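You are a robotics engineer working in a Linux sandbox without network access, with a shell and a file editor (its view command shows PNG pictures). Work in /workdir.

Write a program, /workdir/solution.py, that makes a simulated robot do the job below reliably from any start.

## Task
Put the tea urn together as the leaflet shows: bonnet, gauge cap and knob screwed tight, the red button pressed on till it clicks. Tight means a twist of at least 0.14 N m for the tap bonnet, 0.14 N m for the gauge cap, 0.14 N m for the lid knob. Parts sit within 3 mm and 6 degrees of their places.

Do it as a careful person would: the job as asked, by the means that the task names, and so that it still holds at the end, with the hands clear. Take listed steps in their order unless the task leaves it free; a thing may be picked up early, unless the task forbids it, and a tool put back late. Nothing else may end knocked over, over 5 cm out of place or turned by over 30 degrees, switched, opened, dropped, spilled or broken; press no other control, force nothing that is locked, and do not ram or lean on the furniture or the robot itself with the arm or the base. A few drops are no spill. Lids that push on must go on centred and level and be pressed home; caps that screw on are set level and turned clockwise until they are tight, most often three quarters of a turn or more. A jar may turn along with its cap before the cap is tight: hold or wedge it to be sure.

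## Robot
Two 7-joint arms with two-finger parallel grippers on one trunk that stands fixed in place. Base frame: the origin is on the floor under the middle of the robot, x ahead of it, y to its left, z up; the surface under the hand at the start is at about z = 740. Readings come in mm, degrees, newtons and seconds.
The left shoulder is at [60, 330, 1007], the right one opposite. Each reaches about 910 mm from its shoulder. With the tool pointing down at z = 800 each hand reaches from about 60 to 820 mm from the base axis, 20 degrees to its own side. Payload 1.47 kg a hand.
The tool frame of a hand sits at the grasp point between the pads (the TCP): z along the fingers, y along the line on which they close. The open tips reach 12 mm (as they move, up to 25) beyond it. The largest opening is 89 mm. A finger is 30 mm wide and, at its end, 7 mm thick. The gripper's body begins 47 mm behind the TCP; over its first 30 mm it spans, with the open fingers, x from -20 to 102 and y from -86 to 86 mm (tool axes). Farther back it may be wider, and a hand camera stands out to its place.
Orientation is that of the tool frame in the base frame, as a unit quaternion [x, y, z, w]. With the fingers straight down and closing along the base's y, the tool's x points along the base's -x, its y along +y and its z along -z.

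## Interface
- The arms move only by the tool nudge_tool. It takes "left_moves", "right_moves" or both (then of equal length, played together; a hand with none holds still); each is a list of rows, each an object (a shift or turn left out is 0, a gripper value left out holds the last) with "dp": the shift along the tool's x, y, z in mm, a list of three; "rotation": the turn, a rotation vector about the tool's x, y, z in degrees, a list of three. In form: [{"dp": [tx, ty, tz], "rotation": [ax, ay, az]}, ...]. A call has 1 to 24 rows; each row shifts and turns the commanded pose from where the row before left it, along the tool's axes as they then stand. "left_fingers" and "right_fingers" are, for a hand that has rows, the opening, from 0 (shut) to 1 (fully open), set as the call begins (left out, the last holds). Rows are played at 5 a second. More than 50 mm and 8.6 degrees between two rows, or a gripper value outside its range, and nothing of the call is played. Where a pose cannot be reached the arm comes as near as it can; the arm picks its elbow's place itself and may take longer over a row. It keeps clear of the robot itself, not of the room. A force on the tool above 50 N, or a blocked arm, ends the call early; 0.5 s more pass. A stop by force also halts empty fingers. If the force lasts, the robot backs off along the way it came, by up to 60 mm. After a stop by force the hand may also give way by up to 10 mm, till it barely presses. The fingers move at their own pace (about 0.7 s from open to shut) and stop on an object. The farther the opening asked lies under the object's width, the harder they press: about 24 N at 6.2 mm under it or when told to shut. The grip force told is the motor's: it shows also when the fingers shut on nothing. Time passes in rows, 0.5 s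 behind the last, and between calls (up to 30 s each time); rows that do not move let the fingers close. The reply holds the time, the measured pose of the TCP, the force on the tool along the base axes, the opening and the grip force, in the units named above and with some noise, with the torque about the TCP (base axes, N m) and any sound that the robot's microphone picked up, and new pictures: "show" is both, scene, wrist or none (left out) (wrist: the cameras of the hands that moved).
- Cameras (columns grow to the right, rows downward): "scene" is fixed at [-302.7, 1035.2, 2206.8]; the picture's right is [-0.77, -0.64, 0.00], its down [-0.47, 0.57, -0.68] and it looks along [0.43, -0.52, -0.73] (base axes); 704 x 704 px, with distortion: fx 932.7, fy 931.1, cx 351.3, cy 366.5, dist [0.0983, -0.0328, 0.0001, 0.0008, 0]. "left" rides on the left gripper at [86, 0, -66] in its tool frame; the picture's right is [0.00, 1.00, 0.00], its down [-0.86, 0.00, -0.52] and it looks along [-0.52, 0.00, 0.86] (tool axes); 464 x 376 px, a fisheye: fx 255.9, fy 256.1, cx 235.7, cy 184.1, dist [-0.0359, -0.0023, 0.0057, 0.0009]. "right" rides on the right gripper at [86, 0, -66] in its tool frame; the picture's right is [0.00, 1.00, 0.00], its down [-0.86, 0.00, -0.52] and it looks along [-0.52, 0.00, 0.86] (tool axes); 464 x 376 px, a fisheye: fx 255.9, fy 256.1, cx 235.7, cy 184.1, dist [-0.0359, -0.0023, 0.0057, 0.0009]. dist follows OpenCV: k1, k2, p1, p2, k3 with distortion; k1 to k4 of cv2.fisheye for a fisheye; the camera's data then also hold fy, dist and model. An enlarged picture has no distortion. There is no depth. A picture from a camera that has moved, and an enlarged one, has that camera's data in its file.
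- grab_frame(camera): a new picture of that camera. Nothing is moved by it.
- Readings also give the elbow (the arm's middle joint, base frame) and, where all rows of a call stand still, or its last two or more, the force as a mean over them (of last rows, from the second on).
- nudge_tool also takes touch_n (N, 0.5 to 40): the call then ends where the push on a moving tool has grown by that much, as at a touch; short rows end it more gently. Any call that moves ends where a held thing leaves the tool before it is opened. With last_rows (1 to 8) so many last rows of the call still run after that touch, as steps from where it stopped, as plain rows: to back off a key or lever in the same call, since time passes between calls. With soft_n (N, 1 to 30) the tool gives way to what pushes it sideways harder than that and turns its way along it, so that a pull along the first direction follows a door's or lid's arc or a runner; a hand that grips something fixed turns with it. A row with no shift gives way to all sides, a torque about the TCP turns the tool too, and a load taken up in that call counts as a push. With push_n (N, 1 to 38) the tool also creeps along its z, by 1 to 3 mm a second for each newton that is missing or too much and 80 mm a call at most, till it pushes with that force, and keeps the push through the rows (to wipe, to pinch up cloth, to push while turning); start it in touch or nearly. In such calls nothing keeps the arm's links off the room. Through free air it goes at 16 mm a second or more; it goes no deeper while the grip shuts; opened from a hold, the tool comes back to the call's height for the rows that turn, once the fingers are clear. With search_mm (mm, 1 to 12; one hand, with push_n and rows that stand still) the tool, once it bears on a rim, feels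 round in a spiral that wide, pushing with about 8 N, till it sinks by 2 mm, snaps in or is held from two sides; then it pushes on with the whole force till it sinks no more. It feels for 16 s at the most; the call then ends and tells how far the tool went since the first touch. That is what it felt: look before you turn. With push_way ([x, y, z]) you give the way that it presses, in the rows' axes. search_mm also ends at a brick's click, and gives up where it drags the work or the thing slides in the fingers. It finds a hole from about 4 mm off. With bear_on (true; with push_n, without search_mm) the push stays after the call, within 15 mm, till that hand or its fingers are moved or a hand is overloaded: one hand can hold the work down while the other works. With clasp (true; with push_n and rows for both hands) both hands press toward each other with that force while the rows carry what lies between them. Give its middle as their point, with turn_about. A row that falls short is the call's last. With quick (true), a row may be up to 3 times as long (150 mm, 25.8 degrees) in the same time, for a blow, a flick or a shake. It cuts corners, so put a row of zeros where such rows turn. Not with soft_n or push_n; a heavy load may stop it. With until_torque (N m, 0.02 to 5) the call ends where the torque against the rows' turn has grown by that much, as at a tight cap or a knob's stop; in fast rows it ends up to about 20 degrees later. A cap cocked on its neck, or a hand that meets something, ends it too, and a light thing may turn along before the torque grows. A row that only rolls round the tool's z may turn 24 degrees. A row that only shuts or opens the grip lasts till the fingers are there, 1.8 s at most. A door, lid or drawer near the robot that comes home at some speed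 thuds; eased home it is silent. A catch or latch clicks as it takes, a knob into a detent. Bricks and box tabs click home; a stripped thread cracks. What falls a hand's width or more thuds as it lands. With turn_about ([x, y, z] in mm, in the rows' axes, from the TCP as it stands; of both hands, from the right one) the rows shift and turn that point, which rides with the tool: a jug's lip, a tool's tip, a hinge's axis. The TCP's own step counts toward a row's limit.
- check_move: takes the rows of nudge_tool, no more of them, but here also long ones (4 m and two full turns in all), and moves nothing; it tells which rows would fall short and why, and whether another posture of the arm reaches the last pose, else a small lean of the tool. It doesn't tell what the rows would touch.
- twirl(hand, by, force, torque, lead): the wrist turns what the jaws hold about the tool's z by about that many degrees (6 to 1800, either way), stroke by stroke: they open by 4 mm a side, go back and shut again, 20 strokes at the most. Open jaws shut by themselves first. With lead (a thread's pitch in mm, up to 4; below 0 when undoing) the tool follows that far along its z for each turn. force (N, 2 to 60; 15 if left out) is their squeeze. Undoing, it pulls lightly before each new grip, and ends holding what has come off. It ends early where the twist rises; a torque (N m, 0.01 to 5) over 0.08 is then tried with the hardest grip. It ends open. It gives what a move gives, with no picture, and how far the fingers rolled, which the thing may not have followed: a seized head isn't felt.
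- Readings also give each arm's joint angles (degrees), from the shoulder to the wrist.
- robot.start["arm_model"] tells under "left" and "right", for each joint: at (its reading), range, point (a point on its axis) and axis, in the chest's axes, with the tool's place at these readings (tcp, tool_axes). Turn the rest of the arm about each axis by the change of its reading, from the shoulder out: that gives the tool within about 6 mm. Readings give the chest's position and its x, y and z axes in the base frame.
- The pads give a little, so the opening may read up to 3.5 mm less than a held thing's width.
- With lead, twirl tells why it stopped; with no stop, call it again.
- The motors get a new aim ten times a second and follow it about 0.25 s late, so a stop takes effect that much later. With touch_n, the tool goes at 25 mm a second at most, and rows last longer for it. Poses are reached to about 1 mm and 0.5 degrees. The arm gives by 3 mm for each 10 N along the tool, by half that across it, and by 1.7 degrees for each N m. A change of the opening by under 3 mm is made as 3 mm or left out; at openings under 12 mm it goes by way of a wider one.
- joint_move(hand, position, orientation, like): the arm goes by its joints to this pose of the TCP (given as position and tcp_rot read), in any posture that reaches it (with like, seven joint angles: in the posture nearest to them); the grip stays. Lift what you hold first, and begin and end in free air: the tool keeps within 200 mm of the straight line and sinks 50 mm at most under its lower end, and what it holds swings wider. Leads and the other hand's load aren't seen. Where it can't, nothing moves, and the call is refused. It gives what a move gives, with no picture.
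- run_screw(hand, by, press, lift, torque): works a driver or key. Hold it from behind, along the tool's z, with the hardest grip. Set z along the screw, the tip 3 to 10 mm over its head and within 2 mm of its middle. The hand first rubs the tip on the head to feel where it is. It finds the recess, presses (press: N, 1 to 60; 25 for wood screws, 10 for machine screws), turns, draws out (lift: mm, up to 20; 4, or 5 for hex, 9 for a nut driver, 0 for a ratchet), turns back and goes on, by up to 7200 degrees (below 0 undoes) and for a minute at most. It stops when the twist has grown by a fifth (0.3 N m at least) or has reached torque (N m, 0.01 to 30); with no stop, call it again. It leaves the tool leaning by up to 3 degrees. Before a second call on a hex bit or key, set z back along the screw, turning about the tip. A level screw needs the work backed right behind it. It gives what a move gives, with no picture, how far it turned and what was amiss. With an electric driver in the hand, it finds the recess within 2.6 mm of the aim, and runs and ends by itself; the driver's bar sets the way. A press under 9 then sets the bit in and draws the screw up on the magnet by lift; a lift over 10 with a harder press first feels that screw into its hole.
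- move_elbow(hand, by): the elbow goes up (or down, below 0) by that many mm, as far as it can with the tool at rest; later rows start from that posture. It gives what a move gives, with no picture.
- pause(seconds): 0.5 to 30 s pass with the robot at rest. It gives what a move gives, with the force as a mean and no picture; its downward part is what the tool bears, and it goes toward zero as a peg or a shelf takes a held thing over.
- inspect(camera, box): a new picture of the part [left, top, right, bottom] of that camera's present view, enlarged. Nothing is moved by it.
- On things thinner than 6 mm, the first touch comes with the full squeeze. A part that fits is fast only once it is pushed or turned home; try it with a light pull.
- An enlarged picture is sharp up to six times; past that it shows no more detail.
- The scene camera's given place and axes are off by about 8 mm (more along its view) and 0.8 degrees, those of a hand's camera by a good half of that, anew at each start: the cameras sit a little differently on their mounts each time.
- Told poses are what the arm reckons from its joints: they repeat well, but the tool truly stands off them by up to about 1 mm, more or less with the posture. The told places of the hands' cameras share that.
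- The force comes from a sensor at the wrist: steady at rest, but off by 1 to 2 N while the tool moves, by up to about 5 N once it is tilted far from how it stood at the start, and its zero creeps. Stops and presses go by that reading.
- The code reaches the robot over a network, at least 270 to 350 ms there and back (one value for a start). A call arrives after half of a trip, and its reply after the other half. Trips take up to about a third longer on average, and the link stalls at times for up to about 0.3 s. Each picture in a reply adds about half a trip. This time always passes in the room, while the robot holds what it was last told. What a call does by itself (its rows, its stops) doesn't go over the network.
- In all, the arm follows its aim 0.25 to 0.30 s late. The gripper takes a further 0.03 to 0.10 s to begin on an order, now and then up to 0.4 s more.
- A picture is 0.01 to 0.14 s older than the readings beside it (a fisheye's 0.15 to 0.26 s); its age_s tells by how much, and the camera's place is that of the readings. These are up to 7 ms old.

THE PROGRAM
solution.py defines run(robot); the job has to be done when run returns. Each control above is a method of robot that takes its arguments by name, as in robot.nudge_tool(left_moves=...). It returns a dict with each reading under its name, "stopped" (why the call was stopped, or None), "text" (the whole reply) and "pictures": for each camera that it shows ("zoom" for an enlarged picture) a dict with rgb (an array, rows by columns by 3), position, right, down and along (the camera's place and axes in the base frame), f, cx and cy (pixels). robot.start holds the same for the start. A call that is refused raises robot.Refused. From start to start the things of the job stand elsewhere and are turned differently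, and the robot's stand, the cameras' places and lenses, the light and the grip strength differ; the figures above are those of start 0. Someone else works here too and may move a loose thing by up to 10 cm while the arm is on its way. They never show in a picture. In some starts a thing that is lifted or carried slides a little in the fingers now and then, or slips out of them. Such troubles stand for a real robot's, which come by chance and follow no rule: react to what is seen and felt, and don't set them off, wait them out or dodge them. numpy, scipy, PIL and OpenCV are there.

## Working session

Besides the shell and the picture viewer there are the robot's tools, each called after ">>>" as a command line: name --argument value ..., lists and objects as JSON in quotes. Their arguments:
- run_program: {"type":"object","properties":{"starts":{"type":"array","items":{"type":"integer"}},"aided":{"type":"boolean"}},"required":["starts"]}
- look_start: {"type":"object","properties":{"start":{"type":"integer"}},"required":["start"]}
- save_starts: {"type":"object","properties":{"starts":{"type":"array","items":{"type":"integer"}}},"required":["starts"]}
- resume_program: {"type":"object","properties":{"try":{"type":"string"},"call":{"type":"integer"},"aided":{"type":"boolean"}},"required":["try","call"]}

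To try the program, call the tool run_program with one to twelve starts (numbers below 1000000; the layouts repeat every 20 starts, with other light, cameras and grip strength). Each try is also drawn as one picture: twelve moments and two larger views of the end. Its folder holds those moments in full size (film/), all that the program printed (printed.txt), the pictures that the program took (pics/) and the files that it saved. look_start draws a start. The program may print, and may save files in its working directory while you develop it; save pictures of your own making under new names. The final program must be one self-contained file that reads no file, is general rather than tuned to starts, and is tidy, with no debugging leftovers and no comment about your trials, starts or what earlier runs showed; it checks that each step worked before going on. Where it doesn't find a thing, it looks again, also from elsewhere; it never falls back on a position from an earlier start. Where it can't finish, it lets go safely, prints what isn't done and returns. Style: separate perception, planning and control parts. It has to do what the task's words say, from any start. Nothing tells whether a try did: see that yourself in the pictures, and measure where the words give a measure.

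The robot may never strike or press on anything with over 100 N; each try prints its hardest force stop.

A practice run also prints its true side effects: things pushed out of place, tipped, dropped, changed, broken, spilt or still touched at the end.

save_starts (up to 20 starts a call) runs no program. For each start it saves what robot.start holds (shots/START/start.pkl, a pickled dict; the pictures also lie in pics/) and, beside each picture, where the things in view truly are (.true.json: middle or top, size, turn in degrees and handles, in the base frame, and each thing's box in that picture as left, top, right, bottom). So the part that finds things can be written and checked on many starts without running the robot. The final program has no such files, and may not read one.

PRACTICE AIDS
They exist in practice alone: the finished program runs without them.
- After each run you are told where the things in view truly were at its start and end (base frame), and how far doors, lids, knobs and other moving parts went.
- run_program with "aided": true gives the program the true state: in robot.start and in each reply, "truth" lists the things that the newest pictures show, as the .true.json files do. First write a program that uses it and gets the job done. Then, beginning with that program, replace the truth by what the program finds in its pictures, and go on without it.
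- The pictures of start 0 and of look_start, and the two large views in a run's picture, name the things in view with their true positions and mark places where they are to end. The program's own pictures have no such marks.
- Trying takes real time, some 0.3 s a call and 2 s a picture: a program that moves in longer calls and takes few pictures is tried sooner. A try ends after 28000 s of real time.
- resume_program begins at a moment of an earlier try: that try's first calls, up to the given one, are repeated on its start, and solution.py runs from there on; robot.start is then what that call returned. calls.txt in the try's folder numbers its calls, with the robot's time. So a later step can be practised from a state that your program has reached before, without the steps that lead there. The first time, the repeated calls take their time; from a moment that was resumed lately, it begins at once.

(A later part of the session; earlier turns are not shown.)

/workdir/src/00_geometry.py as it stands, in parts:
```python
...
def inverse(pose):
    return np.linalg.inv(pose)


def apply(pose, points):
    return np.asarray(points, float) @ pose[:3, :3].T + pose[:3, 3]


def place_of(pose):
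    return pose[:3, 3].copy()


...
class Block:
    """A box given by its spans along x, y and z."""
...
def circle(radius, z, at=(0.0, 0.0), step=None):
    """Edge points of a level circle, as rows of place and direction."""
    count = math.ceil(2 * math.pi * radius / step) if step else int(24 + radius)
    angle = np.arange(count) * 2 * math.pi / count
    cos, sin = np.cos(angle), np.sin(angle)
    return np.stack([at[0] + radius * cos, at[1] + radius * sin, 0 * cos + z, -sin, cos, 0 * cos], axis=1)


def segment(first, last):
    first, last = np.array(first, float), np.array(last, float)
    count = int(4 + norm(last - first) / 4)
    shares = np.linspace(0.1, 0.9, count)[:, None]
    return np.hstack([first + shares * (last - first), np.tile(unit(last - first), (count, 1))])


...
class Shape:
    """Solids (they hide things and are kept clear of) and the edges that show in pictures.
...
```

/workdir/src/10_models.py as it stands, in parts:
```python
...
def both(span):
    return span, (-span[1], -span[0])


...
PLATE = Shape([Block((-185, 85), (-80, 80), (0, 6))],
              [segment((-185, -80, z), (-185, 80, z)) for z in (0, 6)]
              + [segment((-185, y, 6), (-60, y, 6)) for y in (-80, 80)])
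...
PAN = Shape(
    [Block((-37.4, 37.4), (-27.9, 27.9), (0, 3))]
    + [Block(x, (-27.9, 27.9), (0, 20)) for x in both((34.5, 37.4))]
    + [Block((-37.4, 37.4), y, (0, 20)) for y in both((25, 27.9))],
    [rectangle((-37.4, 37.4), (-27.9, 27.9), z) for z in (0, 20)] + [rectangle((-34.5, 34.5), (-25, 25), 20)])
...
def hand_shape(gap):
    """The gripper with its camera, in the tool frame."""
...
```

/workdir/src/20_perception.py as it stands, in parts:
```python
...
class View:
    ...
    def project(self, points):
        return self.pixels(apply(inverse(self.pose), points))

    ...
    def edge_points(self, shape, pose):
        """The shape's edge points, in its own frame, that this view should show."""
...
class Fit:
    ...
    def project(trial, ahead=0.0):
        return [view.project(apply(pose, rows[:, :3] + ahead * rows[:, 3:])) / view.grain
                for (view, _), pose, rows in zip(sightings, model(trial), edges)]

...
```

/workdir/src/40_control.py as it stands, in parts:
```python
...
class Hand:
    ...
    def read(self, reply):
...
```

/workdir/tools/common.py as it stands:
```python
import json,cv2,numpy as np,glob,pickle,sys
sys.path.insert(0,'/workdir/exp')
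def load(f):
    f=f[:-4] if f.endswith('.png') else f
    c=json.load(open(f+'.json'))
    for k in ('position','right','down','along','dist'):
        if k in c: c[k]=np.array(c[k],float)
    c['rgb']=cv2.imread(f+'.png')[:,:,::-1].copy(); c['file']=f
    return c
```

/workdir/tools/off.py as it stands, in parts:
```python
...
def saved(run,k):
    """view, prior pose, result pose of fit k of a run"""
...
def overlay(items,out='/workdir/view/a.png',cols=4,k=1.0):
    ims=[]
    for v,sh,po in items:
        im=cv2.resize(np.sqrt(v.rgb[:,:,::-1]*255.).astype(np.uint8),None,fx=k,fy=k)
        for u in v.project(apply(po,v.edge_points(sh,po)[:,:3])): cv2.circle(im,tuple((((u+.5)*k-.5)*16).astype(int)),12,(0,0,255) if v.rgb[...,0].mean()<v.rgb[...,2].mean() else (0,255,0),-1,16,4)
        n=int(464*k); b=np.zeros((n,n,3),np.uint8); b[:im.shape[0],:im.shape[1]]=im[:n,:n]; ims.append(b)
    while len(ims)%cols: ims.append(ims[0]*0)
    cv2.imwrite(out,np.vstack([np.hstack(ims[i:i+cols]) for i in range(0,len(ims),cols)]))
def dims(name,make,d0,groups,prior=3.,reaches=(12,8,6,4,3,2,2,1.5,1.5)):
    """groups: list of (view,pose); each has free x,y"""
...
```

```bash
cd /workdir && cat src/50_job.py; cat exp/f1.py exp/dev.py; cat tools/dev.sh
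```

```text
# ======================================================================================
# The job
# ======================================================================================

# Where a hand looks the table over from: how far ahead, how far to its own side, and its yaw.
OVERVIEW = np.array([(325, 205, 0), (440, 120, 90), (620, 120, 90), (685, 300, 180), (620, 520, 270), (415, 520, 270)])
DETOURS = np.array([(0, 0, 0), (-35, -35, 20), (-20, 45, 35)])
# Where it looks at the urn from to learn how its camera sits: how far ahead of the urn, and its yaw.
AROUND_URN = [(-90, 0), (-20, 0), (0, 90), (0, 180)]
ATTEMPTS = 7


class Job:
    """Finds the urn and its parts, and fits one part after the other."""

    def __init__(self, robot):
        self.hands = {side: Hand(robot, side) for side in ("right", "left")}
        self.arms = {side: hand.arm for side, hand in self.hands.items()}
        self.hand = self.hands["right"]
        bases = [(ARM_BASE, shift(*arm.shoulder[:2], TABLE)) for arm in self.arms.values()]
        self.room = Room([(PLATFORM, shift(z=TABLE)), *bases])
        self.calibrated = set()
        self.detours = itertools.cycle(DETOURS)
        self.misses = []     # parts, each with a pose at which a close look didn't show it
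        self.grip = None
        self.origin = None   # where the held part was taken from

    # Looking around

    def park(self, hand):
        hand.travel(self.room, shift(290, 520 * hand.arm.sign, 1110) @ attitude(90 * hand.arm.sign))

    def call_on(self, side):
        """The hand of this side, with the other one out of its way."""
        for hand in self.hands.values():
            if hand.side != side:
                self.park(hand)
        self.hand = self.hands[side]
        return self.hand

    def look_from(self, stations):
        """Views from these places and yaws, or from as near to them as the arm gets."""
        hand, views = self.hand, []
        for place, yaw in stations:
            pose = within_reach(hand.arm, shift(*place) @ attitude(yaw * hand.arm.sign))
            if pose is not None:
                hand.travel(self.room, pose, opening=FULL_OPENING)
                hand.rest()
                views.append(hand.frame())
        return views

    def find_urn(self, overview):
        """Finds the urn and, from it, how the camera of the working hand sits."""
        room = self.room
        urn, score = find_rim(overview, (250, -350), (850, 350), 4.0) if room.urn is None else (room.urn, 1.0)
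        log('rim', place_of(urn), score)
        if score < 0.33:
            raise Trouble("the urn is not to be seen")
        views = self.look_from((apply(urn, (ahead, ahead / 3, 345)), yaw) for ahead, yaw in AROUND_URN)
        mount, urn, support = calibrate(views, urn)
        log('cal', place_of(mount), rotation_of(mount), place_of(urn), yaw_of(urn), support)
        if support < 0.5:
            raise Trouble("the urn's edges don't show clearly")
        self.hand.mount, room.urn = mount, urn if room.urn is None else blend(room.urn, urn, 0.5)
        self.calibrated.add(self.hand.side)

    def survey(self):
        """Looks the table over with both hands, each time from other places, and notes what stands where."""
        room, views, spots = self.room, [], OVERVIEW + next(self.detours)
        for side in sorted(self.hands, key=lambda side: side != self.hand.side):
            hand = self.call_on(side)
            overview = self.look_from(((x, y * hand.arm.sign, TABLE + 330), yaw) for x, y, yaw in spots)
            if side not in self.calibrated:
                self.find_urn(overview)
            for view in overview:
                view.pose = view.told @ hand.mount
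                view.blockers += [thing for thing in room.fixed() if thing[0] is not HOLDER]
            views += overview
        chart = Chart(views, (100, -760), (940, 720), 1.5)
        if GAUGE_TUBE not in room.fitted:
            room.holder = None
        room.loose = find_parts(chart, [part for part in PARTS if part not in room.fitted], room.fixed(), self.misses)
        if GAUGE_TUBE in room.loose:
            room.holder = room.loose[GAUGE_TUBE] @ shift(z=-GAUGE_TUBE.stands)
        room.clutter, room.brink = chart.unknown(room.things())

    def locate(self, part):
        """The part's pose by a close look, or None if it isn't where it was last seen."""
        expected, view = self.room.loose[part], self.hand.frame()
        view.blockers += self.room.around(place_of(expected), part)
        seen, support = refine([view], part.shape, expected, (3, 3, 0, 0, 0, 4 * part.oblong))
        confirmed = any(missed is part and norm(place_of(pose) - place_of(expected)) < 10 for missed, pose in self.misses)
        if support > (0.22 if confirmed else 0.35):
            return seen
        self.misses.append((part, expected))
        return None

    # Taking and setting down

    def approach(self, part, choice):
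        """Brings a hand over the part. Gives the plan for it, with its grasp set right by a close look."""
        for _ in range(3):
            plans = plan_part(self.arms, self.room, part)
            if not plans:
                del self.room.loose[part]
                raise Trouble(f"no hand can take the {part.name} where it is")
            plan, expected = plans[choice % len(plans)], self.room.loose[part]
            log('plan', part.name, plan.side, 'pitch %.0f' % (180 - tilt_of(plan.grasp)), 'yaw %.0f -> %.0f' % (wrap(yaw_of(plan.grasp) + 180), wrap(yaw_of(plan.release) + 180)), 'risk %.0f cost %.0f' % (plan.risk, plan.cost), 'spot', None if plan.spot is None else place_of(plan.spot))
            self.call_on(plan.side).travel(self.room, shift(z=look_height(part)) @ plan.grasp, opening=opening_for(part))
            seen = self.locate(part)
            if seen is None:
                del self.room.loose[part]
                raise Trouble(f"the {part.name} is not where it was seen")
            self.room.loose[part] = seen
            if mismatch(expected, seen) < 7:
                break
        return replace(plan, grasp=seen @ inverse(expected) @ plan.grasp)

    def pick(self, part, plan):
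        hand, above = self.hand, shift(z=part.height - part.floor + 10) @ plan.grasp
        self.room.loose.pop(part)
        if hand.play(line(hand.aim, above, 5) + line(above, plan.grasp, 4), touch_n=4.0) or mismatch(hand.pose, plan.grasp) > 2.5:
            raise Trouble(f"the fingers didn't get down beside the {part.name}")
        hand.set_fingers(0)
        log('   gap', hand.gap, hand.squeeze, hand.force)
        held = inverse(hand.pose) @ plan.grasp @ inverse(plan.in_part)
        held[1, 3] = inverse(plan.in_part)[1, 3]
        self.grip = Grip(hand, part, held)
        self.origin = self.grip.pose
        self.grip.make_sure()
        hand.rise_to(hand.aim[2, 3] + look_height(part))

    def set_down(self, pose):
        """Sets the held part down on the table, or into its holder."""
        grip, hand, part = self.grip, self.hand, self.grip.part
        above = shift(z=look_height(part) + 8 * part.stands) @ grip.tool_for(pose)
        hand.travel(self.room, above, grip.load)
        level = 35 if part.stands else 8
        grip.pass_gate(yaw_of(pose), np.array([*pose[:2, 3], TABLE + level]), part.stands, part.stands - 6)
        self.room.loose[part] = shift(*grip.pose[:2, 3], TABLE + part.stands) @ turn(z=yaw_of(pose))
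        hand.set_fingers(opening_for(part))
        self.grip = None
        hand.rise_to(above[2, 3])

    # Fitting

    def line_up(self):
        """Looks at the held part and at its gates. Gives the points where the two will meet."""
        grip, hand, part, room = self.grip, self.hand, self.grip.part, self.room
        gates = [(gate, room.urn @ shift(*gate.place)) for gate in part.gates]
        edges = [apply(pose, gate.shape.outline(500 * UP)[:, :3]) for gate, pose in gates]
        view = hand.close_up(np.vstack([apply(grip.pose, part.skin), *edges]))
        grip.make_sure()
        pose = find_in_hand(view, part, grip.pose, hand.pose)
        if pose is None:
            raise Trouble(f"the {part.name} doesn't sit in the fingers as it was taken")
        grip.held = inverse(hand.pose) @ pose
        view.blockers += [(part.shape, pose), (URN, room.urn)]
        view.blockers += [(other.shape, room.site(other)) for other in room.fitted if other.site != part.gates[0].place]
        points = []
        for gate, expected in gates:
            seen, support = refine([view], gate.shape, expected, (1.5, 1.5, 0, 0, 0, 0))
            points.append(apply(room.urn, (*part.site[:2], gate.level)) + (support > 0.4) * (seen - expected)[:3, 3])
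        return points

    def seat(self, hover, facing):
        """Brings the held part from where it hovers down onto its seat."""
        grip, hand, part = self.grip, self.hand, self.grip.part
        hand.move(hover, 20)
        points, forward = self.line_up(), self.room.urn[:3, 0]
        if part is DRIP_PAN:
            points[0] -= 8 * forward
        hand.move(grip.tool_for(foot_pose(facing, points[0], part.over)), 15)
        hand.sounds.clear()
        grip.lower(facing, points)
        if grip.foot > part.rest + 3:
            grip.press(8)
        if abs(grip.foot - part.rest) > 3.5:
            raise Trouble(f"the {part.name} rests {grip.foot - part.rest:.0f} mm above its seat")
        if part is DRIP_PAN:
            grip.slide(14 * forward)
        elif part is TAP_BUTTON:
            grip.snap_on()
        elif part.thread:
            Screwing(grip, self.room).run()

    def fit(self, plan):
        """Takes the held part to its site, makes it fast and looks whether it stays there."""
        grip, hand, part = self.grip, self.hand, self.grip.part
        hover = hover_pose(part, plan.release)
        hand.travel(self.room, shift(*part.entry) @ hover, grip.load)
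        try:
            self.seat(hover, yaw_of(plan.release @ inverse(plan.in_part)))
            grip.let_go()
        except Trouble:
            if not grip.holds or grip.is_fast():
                grip.let_go()
            raise
        finally:
            hand.rise_to(hand.aim[2, 3] + part.over - grip.foot)
            if part.oblong:
                hand.move(shift(*part.entry) @ hover, 20)
        self.grip = None
        self.check(part)
        self.room.fitted.append(part)

    def check(self, part):
        site = self.room.site(part)
        view = self.hand.close_up(apply(site, part.skin))
        view.blockers += self.room.fixed()
        seen, support = refine([view], part.shape, site, (1.5, 1.5, 3, 0, 0, 2 * part.oblong))
        log('CHECK', part.name, place_of(inverse(site) @ seen), '%.2f' % support)

    def recover(self):
        """Puts back what the hand still holds, or else opens it, and takes it up into free air."""
        hand, grip = self.hand, self.grip
        if grip is not None and grip.holds:
            self.set_down(self.origin)
        elif hand.squeeze > 8:
            hand.set_fingers(hand.gap + 10)
        self.grip = None

    def work_on(self, part):
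        failures = 0
        for _ in range(ATTEMPTS):
            try:
                if part not in self.room.loose:
                    self.survey()
                if part not in self.room.loose:
                    raise Trouble(f"the {part.name} is not to be seen")
                plan = self.approach(part, failures // 2)
                self.pick(part, plan)
                if plan.spot is None:
                    return self.fit(plan)
                self.set_down(plan.release @ inverse(plan.in_part))
            except Trouble as trouble:
                print(f"{part.name}: {trouble}")
                log('TROUBLE', part.name, trouble)
                failures += 1
                self.recover()
        raise Trouble(f"the {part.name} could not be fitted")

    def assemble(self):
        for hand in self.hands.values():
            hand.rise_to(TABLE + 390)
        for part in PARTS:
            if part not in self.room.fitted:
                self.work_on(part)

    def finish(self):
        for hand in self.hands.values():
            self.park(hand)


def run(robot):
    job = Job(robot)
    for stage in job.assemble, job.finish:
        try:
            stage()
        except Trouble as trouble:
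            print(f"Stopped: {trouble}.")
    left = [part.name for part in PARTS if part not in job.room.fitted]
    print(f"Not done: {', '.join(left)}." if left else "The urn is put together.")

def run(robot):
    if 'STATE' in globals(): job = restore(robot)
    else: TR[0] = Tracer(robot); job = Job(TR[0])
    for stage in job.assemble, job.finish:
        try: stage()
        except Exception as e:
            log(traceback.format_exc()); print('FAILED', repr(e)[:150])
    snapshot(job, 'end'); print('fitted', len(job.room.fitted))


# ---------------- development wrapper (never part of the final file) ----------------
import pickle, base64, time, os, traceback
np.set_printoptions(precision=2, suppress=True, linewidth=170)
LOG = open('log.txt', 'w')
def log(*a): print(*a, file=LOG, flush=True)
class Tracer:
    def __init__(s, robot, start=None, n=0):
        s.robot, s.Refused, s.n, s.truth = robot, robot.Refused, n, {}
        s.start = dict(robot.start)
        if start:
            for k in ('arm_model', 'pictures'): s.start[k] = start[k]
            s.first = start
        else: s.first = robot.start
        s.note(robot.start)
    def note(s, r):
        t = r.get('truth') or []
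        for x in (t['things'] if isinstance(t, dict) else t): s.truth[x['name']] = dict(x, n=s.n)
    def __getattr__(s, name):
        def f(**k):
            s.n += 1
            try: r = getattr(s.robot, name)(**k)
            except s.robot.Refused as e:
                log('#%d' % s.n, name, 'REFUSED', e); raise
            s.note(r)
            side = k.get('hand') or k.get('camera') or ('left' if 'left_moves' in k else 'right' if 'right_moves' in k else getattr(s, 'side', 'left'))
            s.side = side if side != 'scene' else s.side
            if name in ('inspect', 'grab_frame', 'check_move'): log('#%d' % s.n, name, side, r['text'][:300] if name == 'check_move' else '')
            else:
                g = lambda q: np.array(r[side + '_' + q])
                o = {a: (np.round(b, 2).tolist() if not isinstance(b, (str, bool)) else b) for a, b in k.items() if not a.endswith('_moves') and a not in ('position', 'orientation', 'like', 'hand')}
                snd = [x for x in r['text'].replace('\n', ' ').split('. ') if any(w in x.lower() for w in ('sound', 'click', 'thud', 'crack', 'microphone', 'felt', 'short'))]
                R = Rotation.from_quat(g('tcp_rot')).as_matrix()
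                log('#%d %.0fs' % (s.n, r['clock']), name[:5], side[0], len(k.get(side + '_moves', [])), o or '', 'p', g('position'), 'yaw %.1f' % wrap(yaw_of(R) + 180), 'f', g('contact_force'), 'm', g('moment'), 'gap', g('finger_gap'), g('finger_force'), ('STOP ' + str(r['stopped'])[8:].replace('the commanded pose now lies on the row', '').replace('the force on the tool changed by as much as was asked', 'touch')[:90]) if r['stopped'] else '')
                odd = [x for x in r['text'].split('\n') if not x.startswith(('left', 'right', 'chest', 'clock', 'stopped'))]
                if odd: log('    TEXT', odd)
            return r
        return f
TR = [None]
def draw(view, shape, pose, tag):
    k = 1.5; im = cv2.resize(np.sqrt(view.rgb[:, :, ::-1] * 255.).astype(np.uint8), None, fx=k, fy=k)
    for u in view.project(apply(pose, view.edge_points(shape, pose)[:, :3])): cv2.circle(im, tuple((((u + .5) * k - .5) * 16).astype(int)), 14, (0, 0, 255), -1, 16, 4)
    cv2.imwrite('fit_%03d_%s.jpg' % (TR[0].n, tag), im)
_refine = refine; _count = [0]
def refine(views, shape, pose, spread, *a, **k):
    out, sup = _refine(views, shape, pose, spread, *a, **k); d = inverse(pose) @ out; _count[0] += 1
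    log('   fit', _count[0], 'at', place_of(out), 'd', place_of(d), rotation_of(d), 'sup %.2f' % sup)
    if len(views) <= 2:
        draw(views[0], shape, out, str(_count[0]))
        pickle.dump(([dict(v.__dict__, image=None, rgb=None, blockers=[p for _, p in v.blockers]) for v in views], pose, out, spread), open('fit_%03d_%d.pkl' % (TR[0].n, _count[0]), 'wb'))
    return out, sup
def snapshot(job, tag):
    named = lambda d: {p.name: v for p, v in d.items()}
    first = {'arm_model': TR[0].first['arm_model'], 'pictures': {k: dict(v, rgb=np.zeros((376, 464, 3), np.uint8)) for k, v in TR[0].first['pictures'].items() if k != 'scene'}}
    g = lambda q: q and (q.gaps[::6, ::6].clip(-120, 120).astype(np.int8), q.corner, 6 * q.step)
    st = dict(n=TR[0].n, start=first, urn=job.room.urn, loose=named(job.room.loose), fitted=[p.name for p in job.room.fitted], truth=TR[0].truth, side=job.hand.side,
              hands={k: (h.mount, h.camera) for k, h in job.hands.items()}, holder=job.room.holder, clutter=g(job.room.clutter), brink=g(job.room.brink))
    import zlib; open('state_%03d_%s.b64' % (TR[0].n, tag.replace(' ', '_')), 'wb').write(base64.b64encode(zlib.compress(pickle.dumps(st))))
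    log('=== state', TR[0].n, tag, 'cpu %.0f' % time.process_time())
def restore(robot):
    import zlib; st = pickle.loads(zlib.decompress(base64.b64decode(STATE)))
    TR[0] = Tracer(robot, st['start'], st['n']); TR[0].truth = {**st['truth'], **TR[0].truth}
    job = Job(TR[0]); by = {p.name: p for p in PARTS}; room = job.room
    room.urn = st['urn']; room.loose = {by[k]: v for k, v in st['loose'].items()}; room.fitted = [by[k] for k in st['fitted']]
    room.clutter, room.brink = (st[k] and Ground(st[k][0].astype(float), *st[k][1:]) for k in ('clutter', 'brink')); room.holder = st['holder']
    job.calibrated = set(job.hands) if room.urn is not None else set(); job.hand = job.hands[st['side']]
    for k, h in job.hands.items(): h.mount, h.camera = st['hands'][k]; h.camera[:3, 3] = CAMERA_PLACE
    return job
CUR = [None]
def tlog(tag, part):
    t = TR[0].truth.get(part.name)
    if t: log('   TRUTH', tag, part.name, t['centre'], 'z', t.get('foot_top_z'), 'tilt', t.get('tilt'), 'yaw', t.get('yaw'), 'age', TR[0].n - t['n'])
def wrap_method(cls, name, before=None, after=None):
    old = getattr(cls, name)
    def new(self, *a, **k):
        if before: before(self, *a, **k)
        try: return old(self, *a, **k)
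        finally:
            if after: after(self, *a, **k)
    setattr(cls, name, new)
def _begin(job, part):
    CUR[0] = part
    if job.room.urn is not None: snapshot(job, part.name)
wrap_method(Job, 'work_on', before=_begin)
wrap_method(Job, 'survey', after=lambda job: snapshot(job, 'surveyed'))
wrap_method(Job, 'locate', after=lambda job, part: tlog('look', part))
wrap_method(Job, 'check', after=lambda job, part: tlog('end', part))
wrap_method(Job, 'line_up', after=lambda job: (tlog('hover', CUR[0]), log('   held', apply(job.grip.pose, (0, 0, CUR[0].height / 2)), 'tilt %.1f' % tilt_of(job.grip.pose))))
def true_pose(part):
    t = TR[0].truth[part.name]; return shift(*t['centre'][:2], 740 + part.stands) @ turn(z=t['yaw'] + 90)
def peek(job, point, half=60, tag=''):
    c = TR[0].first['pictures'].get('scene') or SCENE
    if c is None: return
    X = np.array([(np.array(point) - c['position']) @ np.array(c[k]) for k in ('right', 'down', 'along')]); u = X[:2] / X[2]; u = u * (1 + c['dist'][0] * (u @ u)) * c['f'] + [c['cx'], c['cy']]
    h = half * c['f'] / X[2]; u = np.clip(u, h, 704 - h)
    TR[0].inspect(camera='scene', box=[float(a) for a in (*(u - h), *(u + h))])

SCENE = None
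#!/bin/bash
# dev.sh main.py [state.b64]
cd /workdir; cat src/[0-9]*.py exp/dev.py > solution.py
[ -n "$2" ] && echo "STATE='$(cat $2)'" >> solution.py
cat $1 >> solution.py; python3 -m py_compile solution.py; date
```

```bash
cd /workdir && ls; ls runs | tail -30; ls runs/019_start20 | head -40; cat tools/off.py tools/lg.sh tools/mock.py
```

```text
__pycache__
exp
pics
runs
shots
solution.py
src
src_old1
src_old2
src_old3
start0
tools
view
014_start12
015_start12
016_start1
016_start2
016_start3
016_start4
017_start1
017_start10
017_start11
017_start3
017_start4
017_start5
017_start6
017_start7
017_start8
017_start9
018_start0
018_start12
019_start20
019_start21
019_start22
019_start23
019_start24
019_start25
019_start26
019_start27
019_start28
019_start29
019_start31
019_start33
calls.txt
film
film.png
fit_068_1.jpg
fit_068_1.pkl
fit_076_2.jpg
fit_076_2.pkl
fit_076_3.jpg
fit_076_3.pkl
fit_076_4.jpg
fit_076_4.pkl
fit_076_5.jpg
fit_076_5.pkl
fit_122_6.jpg
fit_122_6.pkl
fit_130_10.jpg
fit_130_10.pkl
fit_130_7.jpg
fit_130_7.pkl
fit_130_8.jpg
fit_130_8.pkl
fit_130_9.jpg
fit_130_9.pkl
fit_176_11.jpg
fit_176_11.pkl
fit_184_12.jpg
fit_184_12.pkl
fit_184_13.jpg
fit_184_13.pkl
fit_184_14.jpg
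fit_184_14.pkl
fit_184_15.jpg
fit_184_15.pkl
fit_218_16.jpg
fit_218_16.pkl
fit_225_17.jpg
fit_225_17.pkl
fit_236_18.jpg
fit_236_18.pkl
fit_236_19.jpg
import sys; sys.path.insert(0,'/workdir/tools')
from common import *
import time
for f in sorted(glob.glob('/workdir/src/[0-3]*.py')): exec(open(f).read())
np.set_printoptions(precision=2,suppress=True,linewidth=170)
def saved(run,k):
    """view, prior pose, result pose of fit k of a run"""
    d=glob.glob(f'/workdir/runs/{run}*')[0]; f=glob.glob(f'{d}/fit_*_{k}.pkl')[0]
    vs,pose,out,spread=pickle.load(open(f,'rb')); s=vs[0]
    for j in sorted(glob.glob(f'{d}/pics/*.json')):
        c=json.load(open(j))
        if 'f' in c and abs(c['f']-s['focal'][0])<.01 and abs(c['cx']-s['centre'][0])<.01 and norm(np.array(c['position'])-s['told'][:3,3])<4: break
    else: raise Exception('no pic')
    tool=s['blockers'][0]; v=View(load(j[:-5]),tool,inverse(s['told'])@s['pose']); v.pose=s['pose']; v.tool=tool; v.file=j
    return v,pose,out
def overlay(items,out='/workdir/view/a.png',cols=4,k=1.0):
    ims=[]
    for v,sh,po in items:
        im=cv2.resize(np.sqrt(v.rgb[:,:,::-1]*255.).astype(np.uint8),None,fx=k,fy=k)
        for u in v.project(apply(po,v.edge_points(sh,po)[:,:3])): cv2.circle(im,tuple((((u+.5)*k-.5)*16).astype(int)),12,(0,0,255) if v.rgb[...,0].mean()<v.rgb[...,2].mean() else (0,255,0),-1,16,4)
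        n=int(464*k); b=np.zeros((n,n,3),np.uint8); b[:im.shape[0],:im.shape[1]]=im[:n,:n]; ims.append(b)
    while len(ims)%cols: ims.append(ims[0]*0)
    cv2.imwrite(out,np.vstack([np.hstack(ims[i:i+cols]) for i in range(0,len(ims),cols)]))
def dims(name,make,d0,groups,prior=3.,reaches=(12,8,6,4,3,2,2,1.5,1.5)):
    """groups: list of (view,pose); each has free x,y"""
    keys=list(d0); d=dict(d0); P=[p for _,p in groups]
    for reach in reaches:
        O=[];J=[];W=[]
        for gi,(v,_) in enumerate(groups):
            eye=apply(inverse(P[gi]),place_of(v.pose)); sh=make(**d); rows=sh.outline(eye)
            ok=v.inside(v.project(apply(P[gi],rows[:,:3])))&~sh.hides(rows[:,:3],eye)
            for b,w in v.blockers: ok&=~b.hides(apply(inverse(w)@P[gi],rows[:,:3]),apply(inverse(w),place_of(v.pose)))
            pr=lambda r,po:v.project(apply(po,r))/v.grain
            u=pr(rows[ok,:3],P[gi]); n=unit(pr(rows[ok,:3]+.1*rows[ok,3:],P[gi])-u)[:,::-1]*(1,-1)
            o,s=v.nearest_edges(u*v.grain,n,reach); j=np.zeros((len(u),len(keys)+2*len(groups)))
            for i,k in enumerate(keys):
                for e in (1e-3,-1e-3):
                    r2=make(**{**d,k:d[k]+e}).outline(eye)
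                    if len(r2)==len(rows): break
                j[:,i]=np.clip(((pr(r2[ok,:3],P[gi])-u)*n).sum(1)/e,-30,30)
            for i,dl in enumerate((shift(x=.01),shift(y=.01))): j[:,len(keys)+2*gi+i]=((pr(rows[ok,:3],P[gi]@dl)-u)*n).sum(1)/.01
            O.append(o);J.append(j);W.append(np.clip(s/3-.6,0,1))
        O,J,W=np.concatenate(O),np.vstack(J),np.concatenate(W); st=np.zeros(J.shape[1])
        for _ in range(6):
            m=O-J@st; w=W/(1+(m/(.25*reach))**2)**2; st=np.linalg.solve(J.T@(J*w[:,None])+np.eye(len(st))*prior,J.T@(w*O))
        for i,k in enumerate(keys): d[k]+=st[i]
        for gi in range(len(groups)): s=st[len(keys)+2*gi:]; P[gi]=P[gi]@shift(s[0],s[1])
    print(name,' '.join('%s=%.2f'%kv for kv in d.items()),'sup %.2f'%np.mean(W*(abs(m)<.9)),[place_of(p) for p in P])
    return [(v,make(**d),p) for (v,_),p in zip(groups,P)]
#!/bin/bash
# lg.sh run [from to]: short log
d=$(ls -d /workdir/runs/$1* | head -1)
if [ -z "$2" ]; then grep -vE '^#[0-9]+ [0-9]+s .*[0-9] *$|^#[0-9]+ (inspect|grab)|^   cam' $d/log.txt | cut -c1-210 | tr -s ' '
else awk -v a=$2 -v b=$3 '/^#[0-9]+/{n=substr($1,2)+0} n>=a&&n<=b' $d/log.txt | cut -c1-230 | tr -s ' '; fi
"""dry run of solution.py with a kinematic fake robot and stubbed perception: mock.py START..."""
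import sys,os,time; sys.path.insert(0,'/workdir/tools')
from common import *
from scipy.spatial.transform import Rotation as Ro
def main(S):
    os.makedirs(f'/tmp/mock{S}',exist_ok=True); os.chdir(f'/tmp/mock{S}')
    for f in glob.glob('*'): os.remove(f)
    G={'__name__':'sol'}; exec(compile(open('/workdir/solution.py').read(),'/workdir/solution.py','exec'),G)
    shift,turn,Block,Ground,place_of=[G[k] for k in 'shift turn Block Ground place_of'.split()]
    T={}
    for c in ('scene','left','right'):
        for t in json.load(open(f'/workdir/shots/{S}/pics/000_{c}.true.json'))['things']: T[t['name']]=t
    urn=shift(*(np.array(T['tea urn']['centre'][:2])+[50,18]),740)
    X,Y=np.meshgrid(np.arange(100,1000,5.),np.arange(-800,800,5.)); P=np.dstack([X,Y,0*X+745])-place_of(urn)*(1,1,0)
    class Chart:
        def __init__(s,*a): pass
        def unknown(s,things): return (Ground(np.minimum(Block((195,400),(58,525),(0,1e4)).distance(P),Block((-150,250),(-1000,-560),(0,1e4)).distance(P)),(100,-800),5.),Ground(-Block((-265,420),(-1200,560),(-1e4,1e4)).distance(P),(100,-800),5.))
    spare=iter([(330,-80),(330,80),(330,160)]); L={}
    for p in G['PARTS']:
        t=T.get(p.name); L[p]=shift(*t['centre'][:2],740+p.stands)@turn(z=t['yaw']+90) if t else shift(urn[0,3]+next(spare)[1]/4,urn[1,3]+150*(-1 if p.name[:2] in('ga','li','ur','se') else 1),740+p.stands)
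    G.update(Chart=Chart,find_rim=lambda *a:(urn,1.),calibrate=lambda v,u:(np.eye(4),urn,.9),find_parts=lambda c,parts,*a:{p:L[p] for p in parts},refine=lambda v,sh,pose,*a,**k:(pose,.9))
    jobs=[]; init=G['Job'].__init__
    def new(s,*a): jobs.append(s); init(s,*a)
    G['Job'].__init__=new
    cur=[None]; wo=G['Job'].work_on
    def work(s,part): cur[0]=part; R.turned=0; return wo(s,part)
    G['Job'].work_on=work
    class Robot:
        class Refused(Exception): pass
        def __init__(s):
            s.start=pickle.load(open(f'/workdir/shots/{S}/start.pkl','rb'))
            s.start['truth']=list(T.values()); s.r=dict(s.start); s.P={}; s.C={}; s.t=0; s.n=0; s.turned=0
            s.arms={k:G['Arm'](s.start,k) for k in ('left','right')}
            for k in ('left','right'):
                P=shift(*s.r[k+'_position']); P[:3,:3]=Ro.from_quat(s.r[k+'_tcp_rot']).as_matrix(); s.P[k]=P
                s.C[k]=np.linalg.inv(P)@G['View'](s.start['pictures'][k],P,np.eye(4)).told
        def reply(s,**k):
            s.n+=1
            for h,P in s.P.items(): s.r[h+'_position']=P[:3,3].round(1); s.r[h+'_tcp_rot']=Ro.from_matrix(P[:3,:3]).as_quat().round(3)
            return {**s.r,'clock':s.t,**k}
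        def nudge_tool(s,**k):
            part=cur[0]; grip=jobs[0].grip; out={}
            for h in s.P:
                rows=k.get(h+'_moves',[]); assert len(rows)<=24
                if h+'_fingers' in k: s.r[h+'_finger_gap']=k[h+'_fingers']*88.8 or part.width; s.r[h+'_finger_force']=0 if k[h+'_fingers'] else 28
                for r in rows:
                    q=3 if k.get("quick") else 1; assert np.linalg.norm(r["dp"])<=50*q and np.linalg.norm(r["rotation"])<=8.6*q,r
                    N=s.P[h]@G['nudge']([*r['dp'],*r['rotation']]); s.t+=.2
                    if grip and s.r[h+'_finger_force']:
                        q=N@grip.held; at=np.linalg.norm((q-jobs[0].room.site(part))[:2,3])<12
                        if at and part.thread: s.turned+=np.linalg.norm(r['rotation'])
                        floor=740+(part.rest-min(part.thread,max(0,s.turned-30)*part.lead/360)-part.drop if at else part.stands)
                        if q[2,3]<floor:
                            N=shift(z=floor-q[2,3])@N
                            if 'touch_n' in k: s.P[h]=N; return s.reply(stopped='touch',text='heard: snap' if k['touch_n']>10 else '')
                    s.P[h]=N
                if rows and s.arms[h].solve(s.P[h],0.) is None: print('UNREACHABLE',h,s.P[h][:3,3],part and part.name)
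                if rows: s.r[h+'_moment']=[0,0,0.3*(s.r[h+'_finger_force']>0 and bool(part and part.thread) and s.turned>30+360*part.thread/part.lead)]
            s.t+=.9; return s.reply()
        def joint_move(s,hand,position,orientation,like):
            s.P[hand]=shift(*position); s.P[hand][:3,:3]=Ro.from_quat(orientation).as_matrix(); s.t+=4; return s.reply()
        def pause(s,seconds): return s.reply()
        def pic(s,c):
            if c=='scene': return s.start['pictures'][c]
            C=s.P[c]@s.C[c]; return dict(s.start['pictures'][c],rgb=np.full((376,464,3),90,np.uint8),position=C[:3,3],right=C[:3,0],down=C[:3,1],along=C[:3,2])
        def grab_frame(s,camera): return s.reply(pictures={camera:s.pic(camera)})
        def inspect(s,camera,box): return s.reply(pictures={'zoom':s.pic(camera)})
    R=Robot(); t0=time.process_time(); G['run'](R); print('mock',S,'done %.0f s, %d calls, cpu %.0f'%(R.t,R.n,time.process_time()-t0),flush=True)
for S in sys.argv[1:]: main(int(S))
```

View /workdir/start0/pics/000_scene.png

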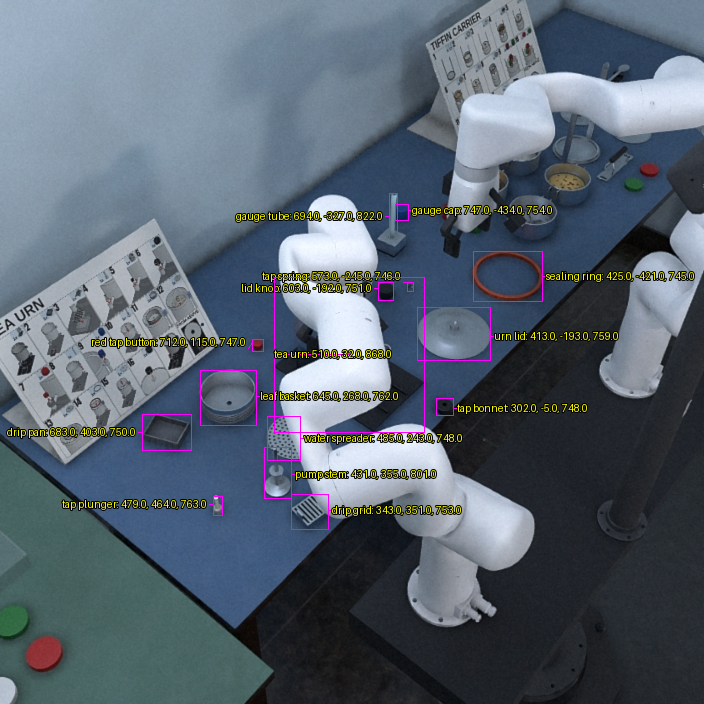

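```bash
cd /workdir; cat > /tmp/a.py <<'E'
exec(open('/workdir/tools/off.py').read())
items=[]
for r in ('019_start20','019_start23','019_start33','019_start25','019_start29','019_start26'):
    try:
        v,pose,out=saved(r,5); items.append((v,PLATE,pose)); print(r,v.file,place_of(pose),place_of(inverse(pose)@out))
    except Exception as e: print(r,e)
overlay(items,cols=3,k=1.3)
E
python3 /tmp/a.py
```

```text
019_start20 /workdir/runs/019_start20/pics/095_zoom.json [559.41  50.2  740.  ] [-1.88 -3.5   0.  ]
019_start23 /workdir/runs/019_start23/pics/094_zoom.json [ 560.43 -100.54  740.  ] [-1.36 -2.65  0.  ]
019_start33 /workdir/runs/019_start33/pics/094_zoom.json [559.53 -50.18 740.  ] [-1.53 -2.84  0.  ]
019_start25 /workdir/runs/019_start25/pics/095_zoom.json [459.69  49.89 740.  ] [-1.01 -3.72  0.  ]
019_start29 /workdir/runs/019_start29/pics/099_zoom.json [459.96   0.6  740.  ] [-1.27 -2.86  0.  ]
019_start26 /workdir/runs/019_start26/pics/097_zoom.json [510.36 -49.8  740.  ] [-0.07 -3.31  0.  ]
```

View /workdir/view/a.png

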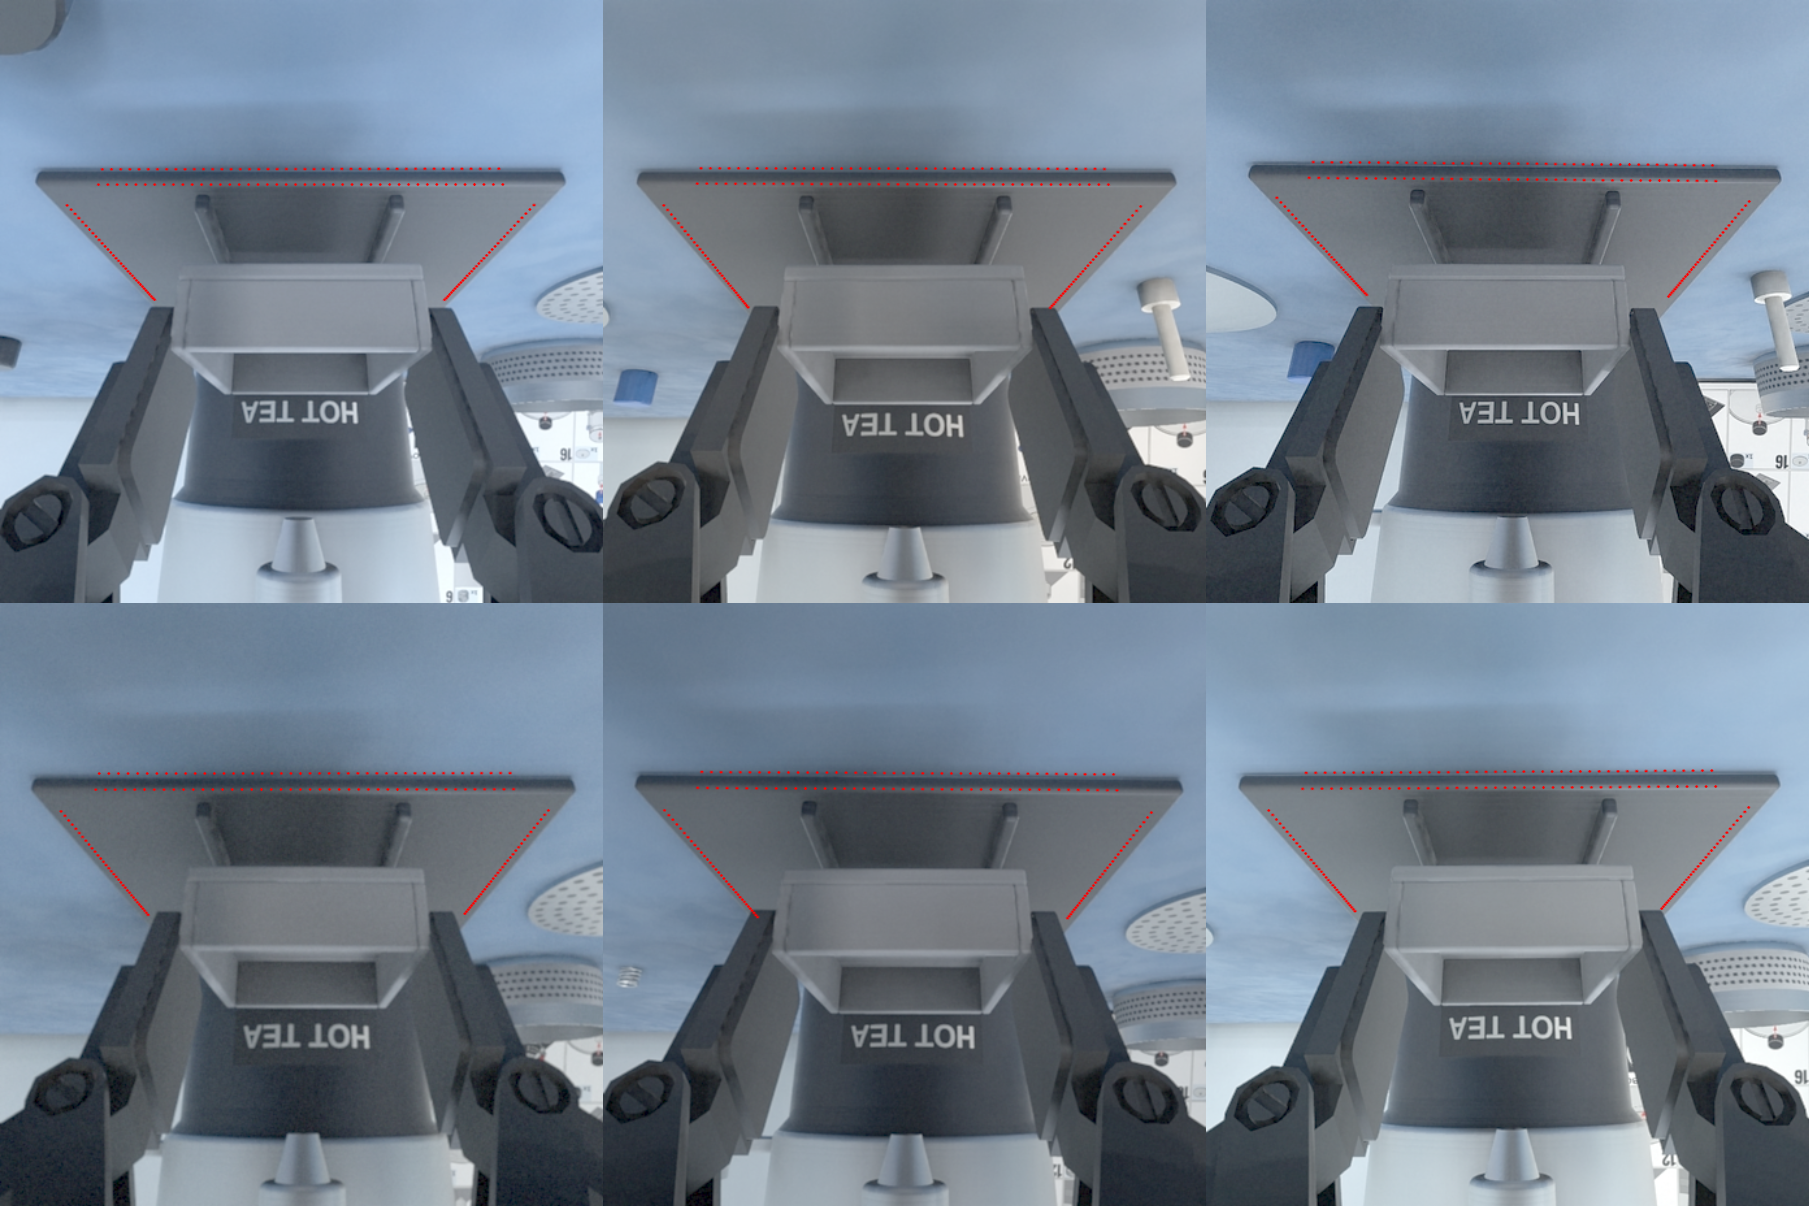

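```bash
cd /workdir && cat > /tmp/a.py <<'E'
exec(open('/workdir/tools/off.py').read())
groups=[]
for r in ('019_start20','019_start23','019_start33','019_start25','019_start29','019_start26'):
    v,pose,out=saved(r,5); _,_,pan=saved(r,2)
    v.blockers=[(hand_shape(56),v.tool),(PAN,pan)]
    groups.append((v,pose))
def make(w,fx,rx,ri,ro,rz):
    sol=[Block((fx,85),(-w,w),(0,6))]+[Block((rx,-100),y,(6,rz)) for y in both((ri,ro))]
    e=[segment((fx,-80,6),(fx,80,6))]+[segment((-180,y,6),(-60,y,6)) for y in (-w,w)]
    for s in (1,-1):
        for y,z in ((ri,6),(ri,rz),(ro,rz)): e.append(np.array([[x,s*y,z,1,0,0] for x in np.linspace(-174,-135,14)]))
        for z in (6,rz): e.append(np.array([[rx,s*(ri+k*(ro-ri)),z,0,1,0] for k in (.3,.5,.7)]))
        for y in (ri,ro): e.append(np.array([[rx,s*y,6+k*(rz-6),0,0,1] for k in (.25,.5,.75)]))
    return Shape(sol,e)
items=dims('plate',make,dict(w=84.5,fx=-185,rx=-178,ri=29.4,ro=33.4,rz=12),groups,prior=1.,reaches=(4,4,3,3,2,2,1.5,1.5))
ims=[]
for v,sh,po in items:
    k=4; im=cv2.resize(np.sqrt(v.rgb[:,:,::-1]*255.).astype(np.uint8),None,fx=k,fy=k,interpolation=cv2.INTER_CUBIC)
    im=np.clip((im.astype(float)-60)*2.2,0,255).astype(np.uint8)
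    for u in v.project(apply(po,v.edge_points(sh,po)[:,:3])): cv2.circle(im,tuple((((u+.5)*k-.5)*16).astype(int)),16,(0,0,255),-1,16,4)
    ims.append(im[4*115:4*225,4*120:4*345])
cv2.imwrite('/workdir/view/a.png',np.vstack([np.hstack(ims[i:i+2]) for i in (0,2,4)]))
E
python3 /tmp/a.py
```

```text
plate w=83.89 fx=-186.31 rx=-178.21 ri=30.12 ro=33.83 rz=11.43 sup 0.84 [array([558.31,  50.38, 740.  ]), array([560.23, -99.14, 740.  ]), array([559.05, -49.16, 740.  ]), array([460.08,  49.94, 740.  ]), array([460.13,   1.48, 740.  ]), array([510.05, -49.25, 740.  ])]
```

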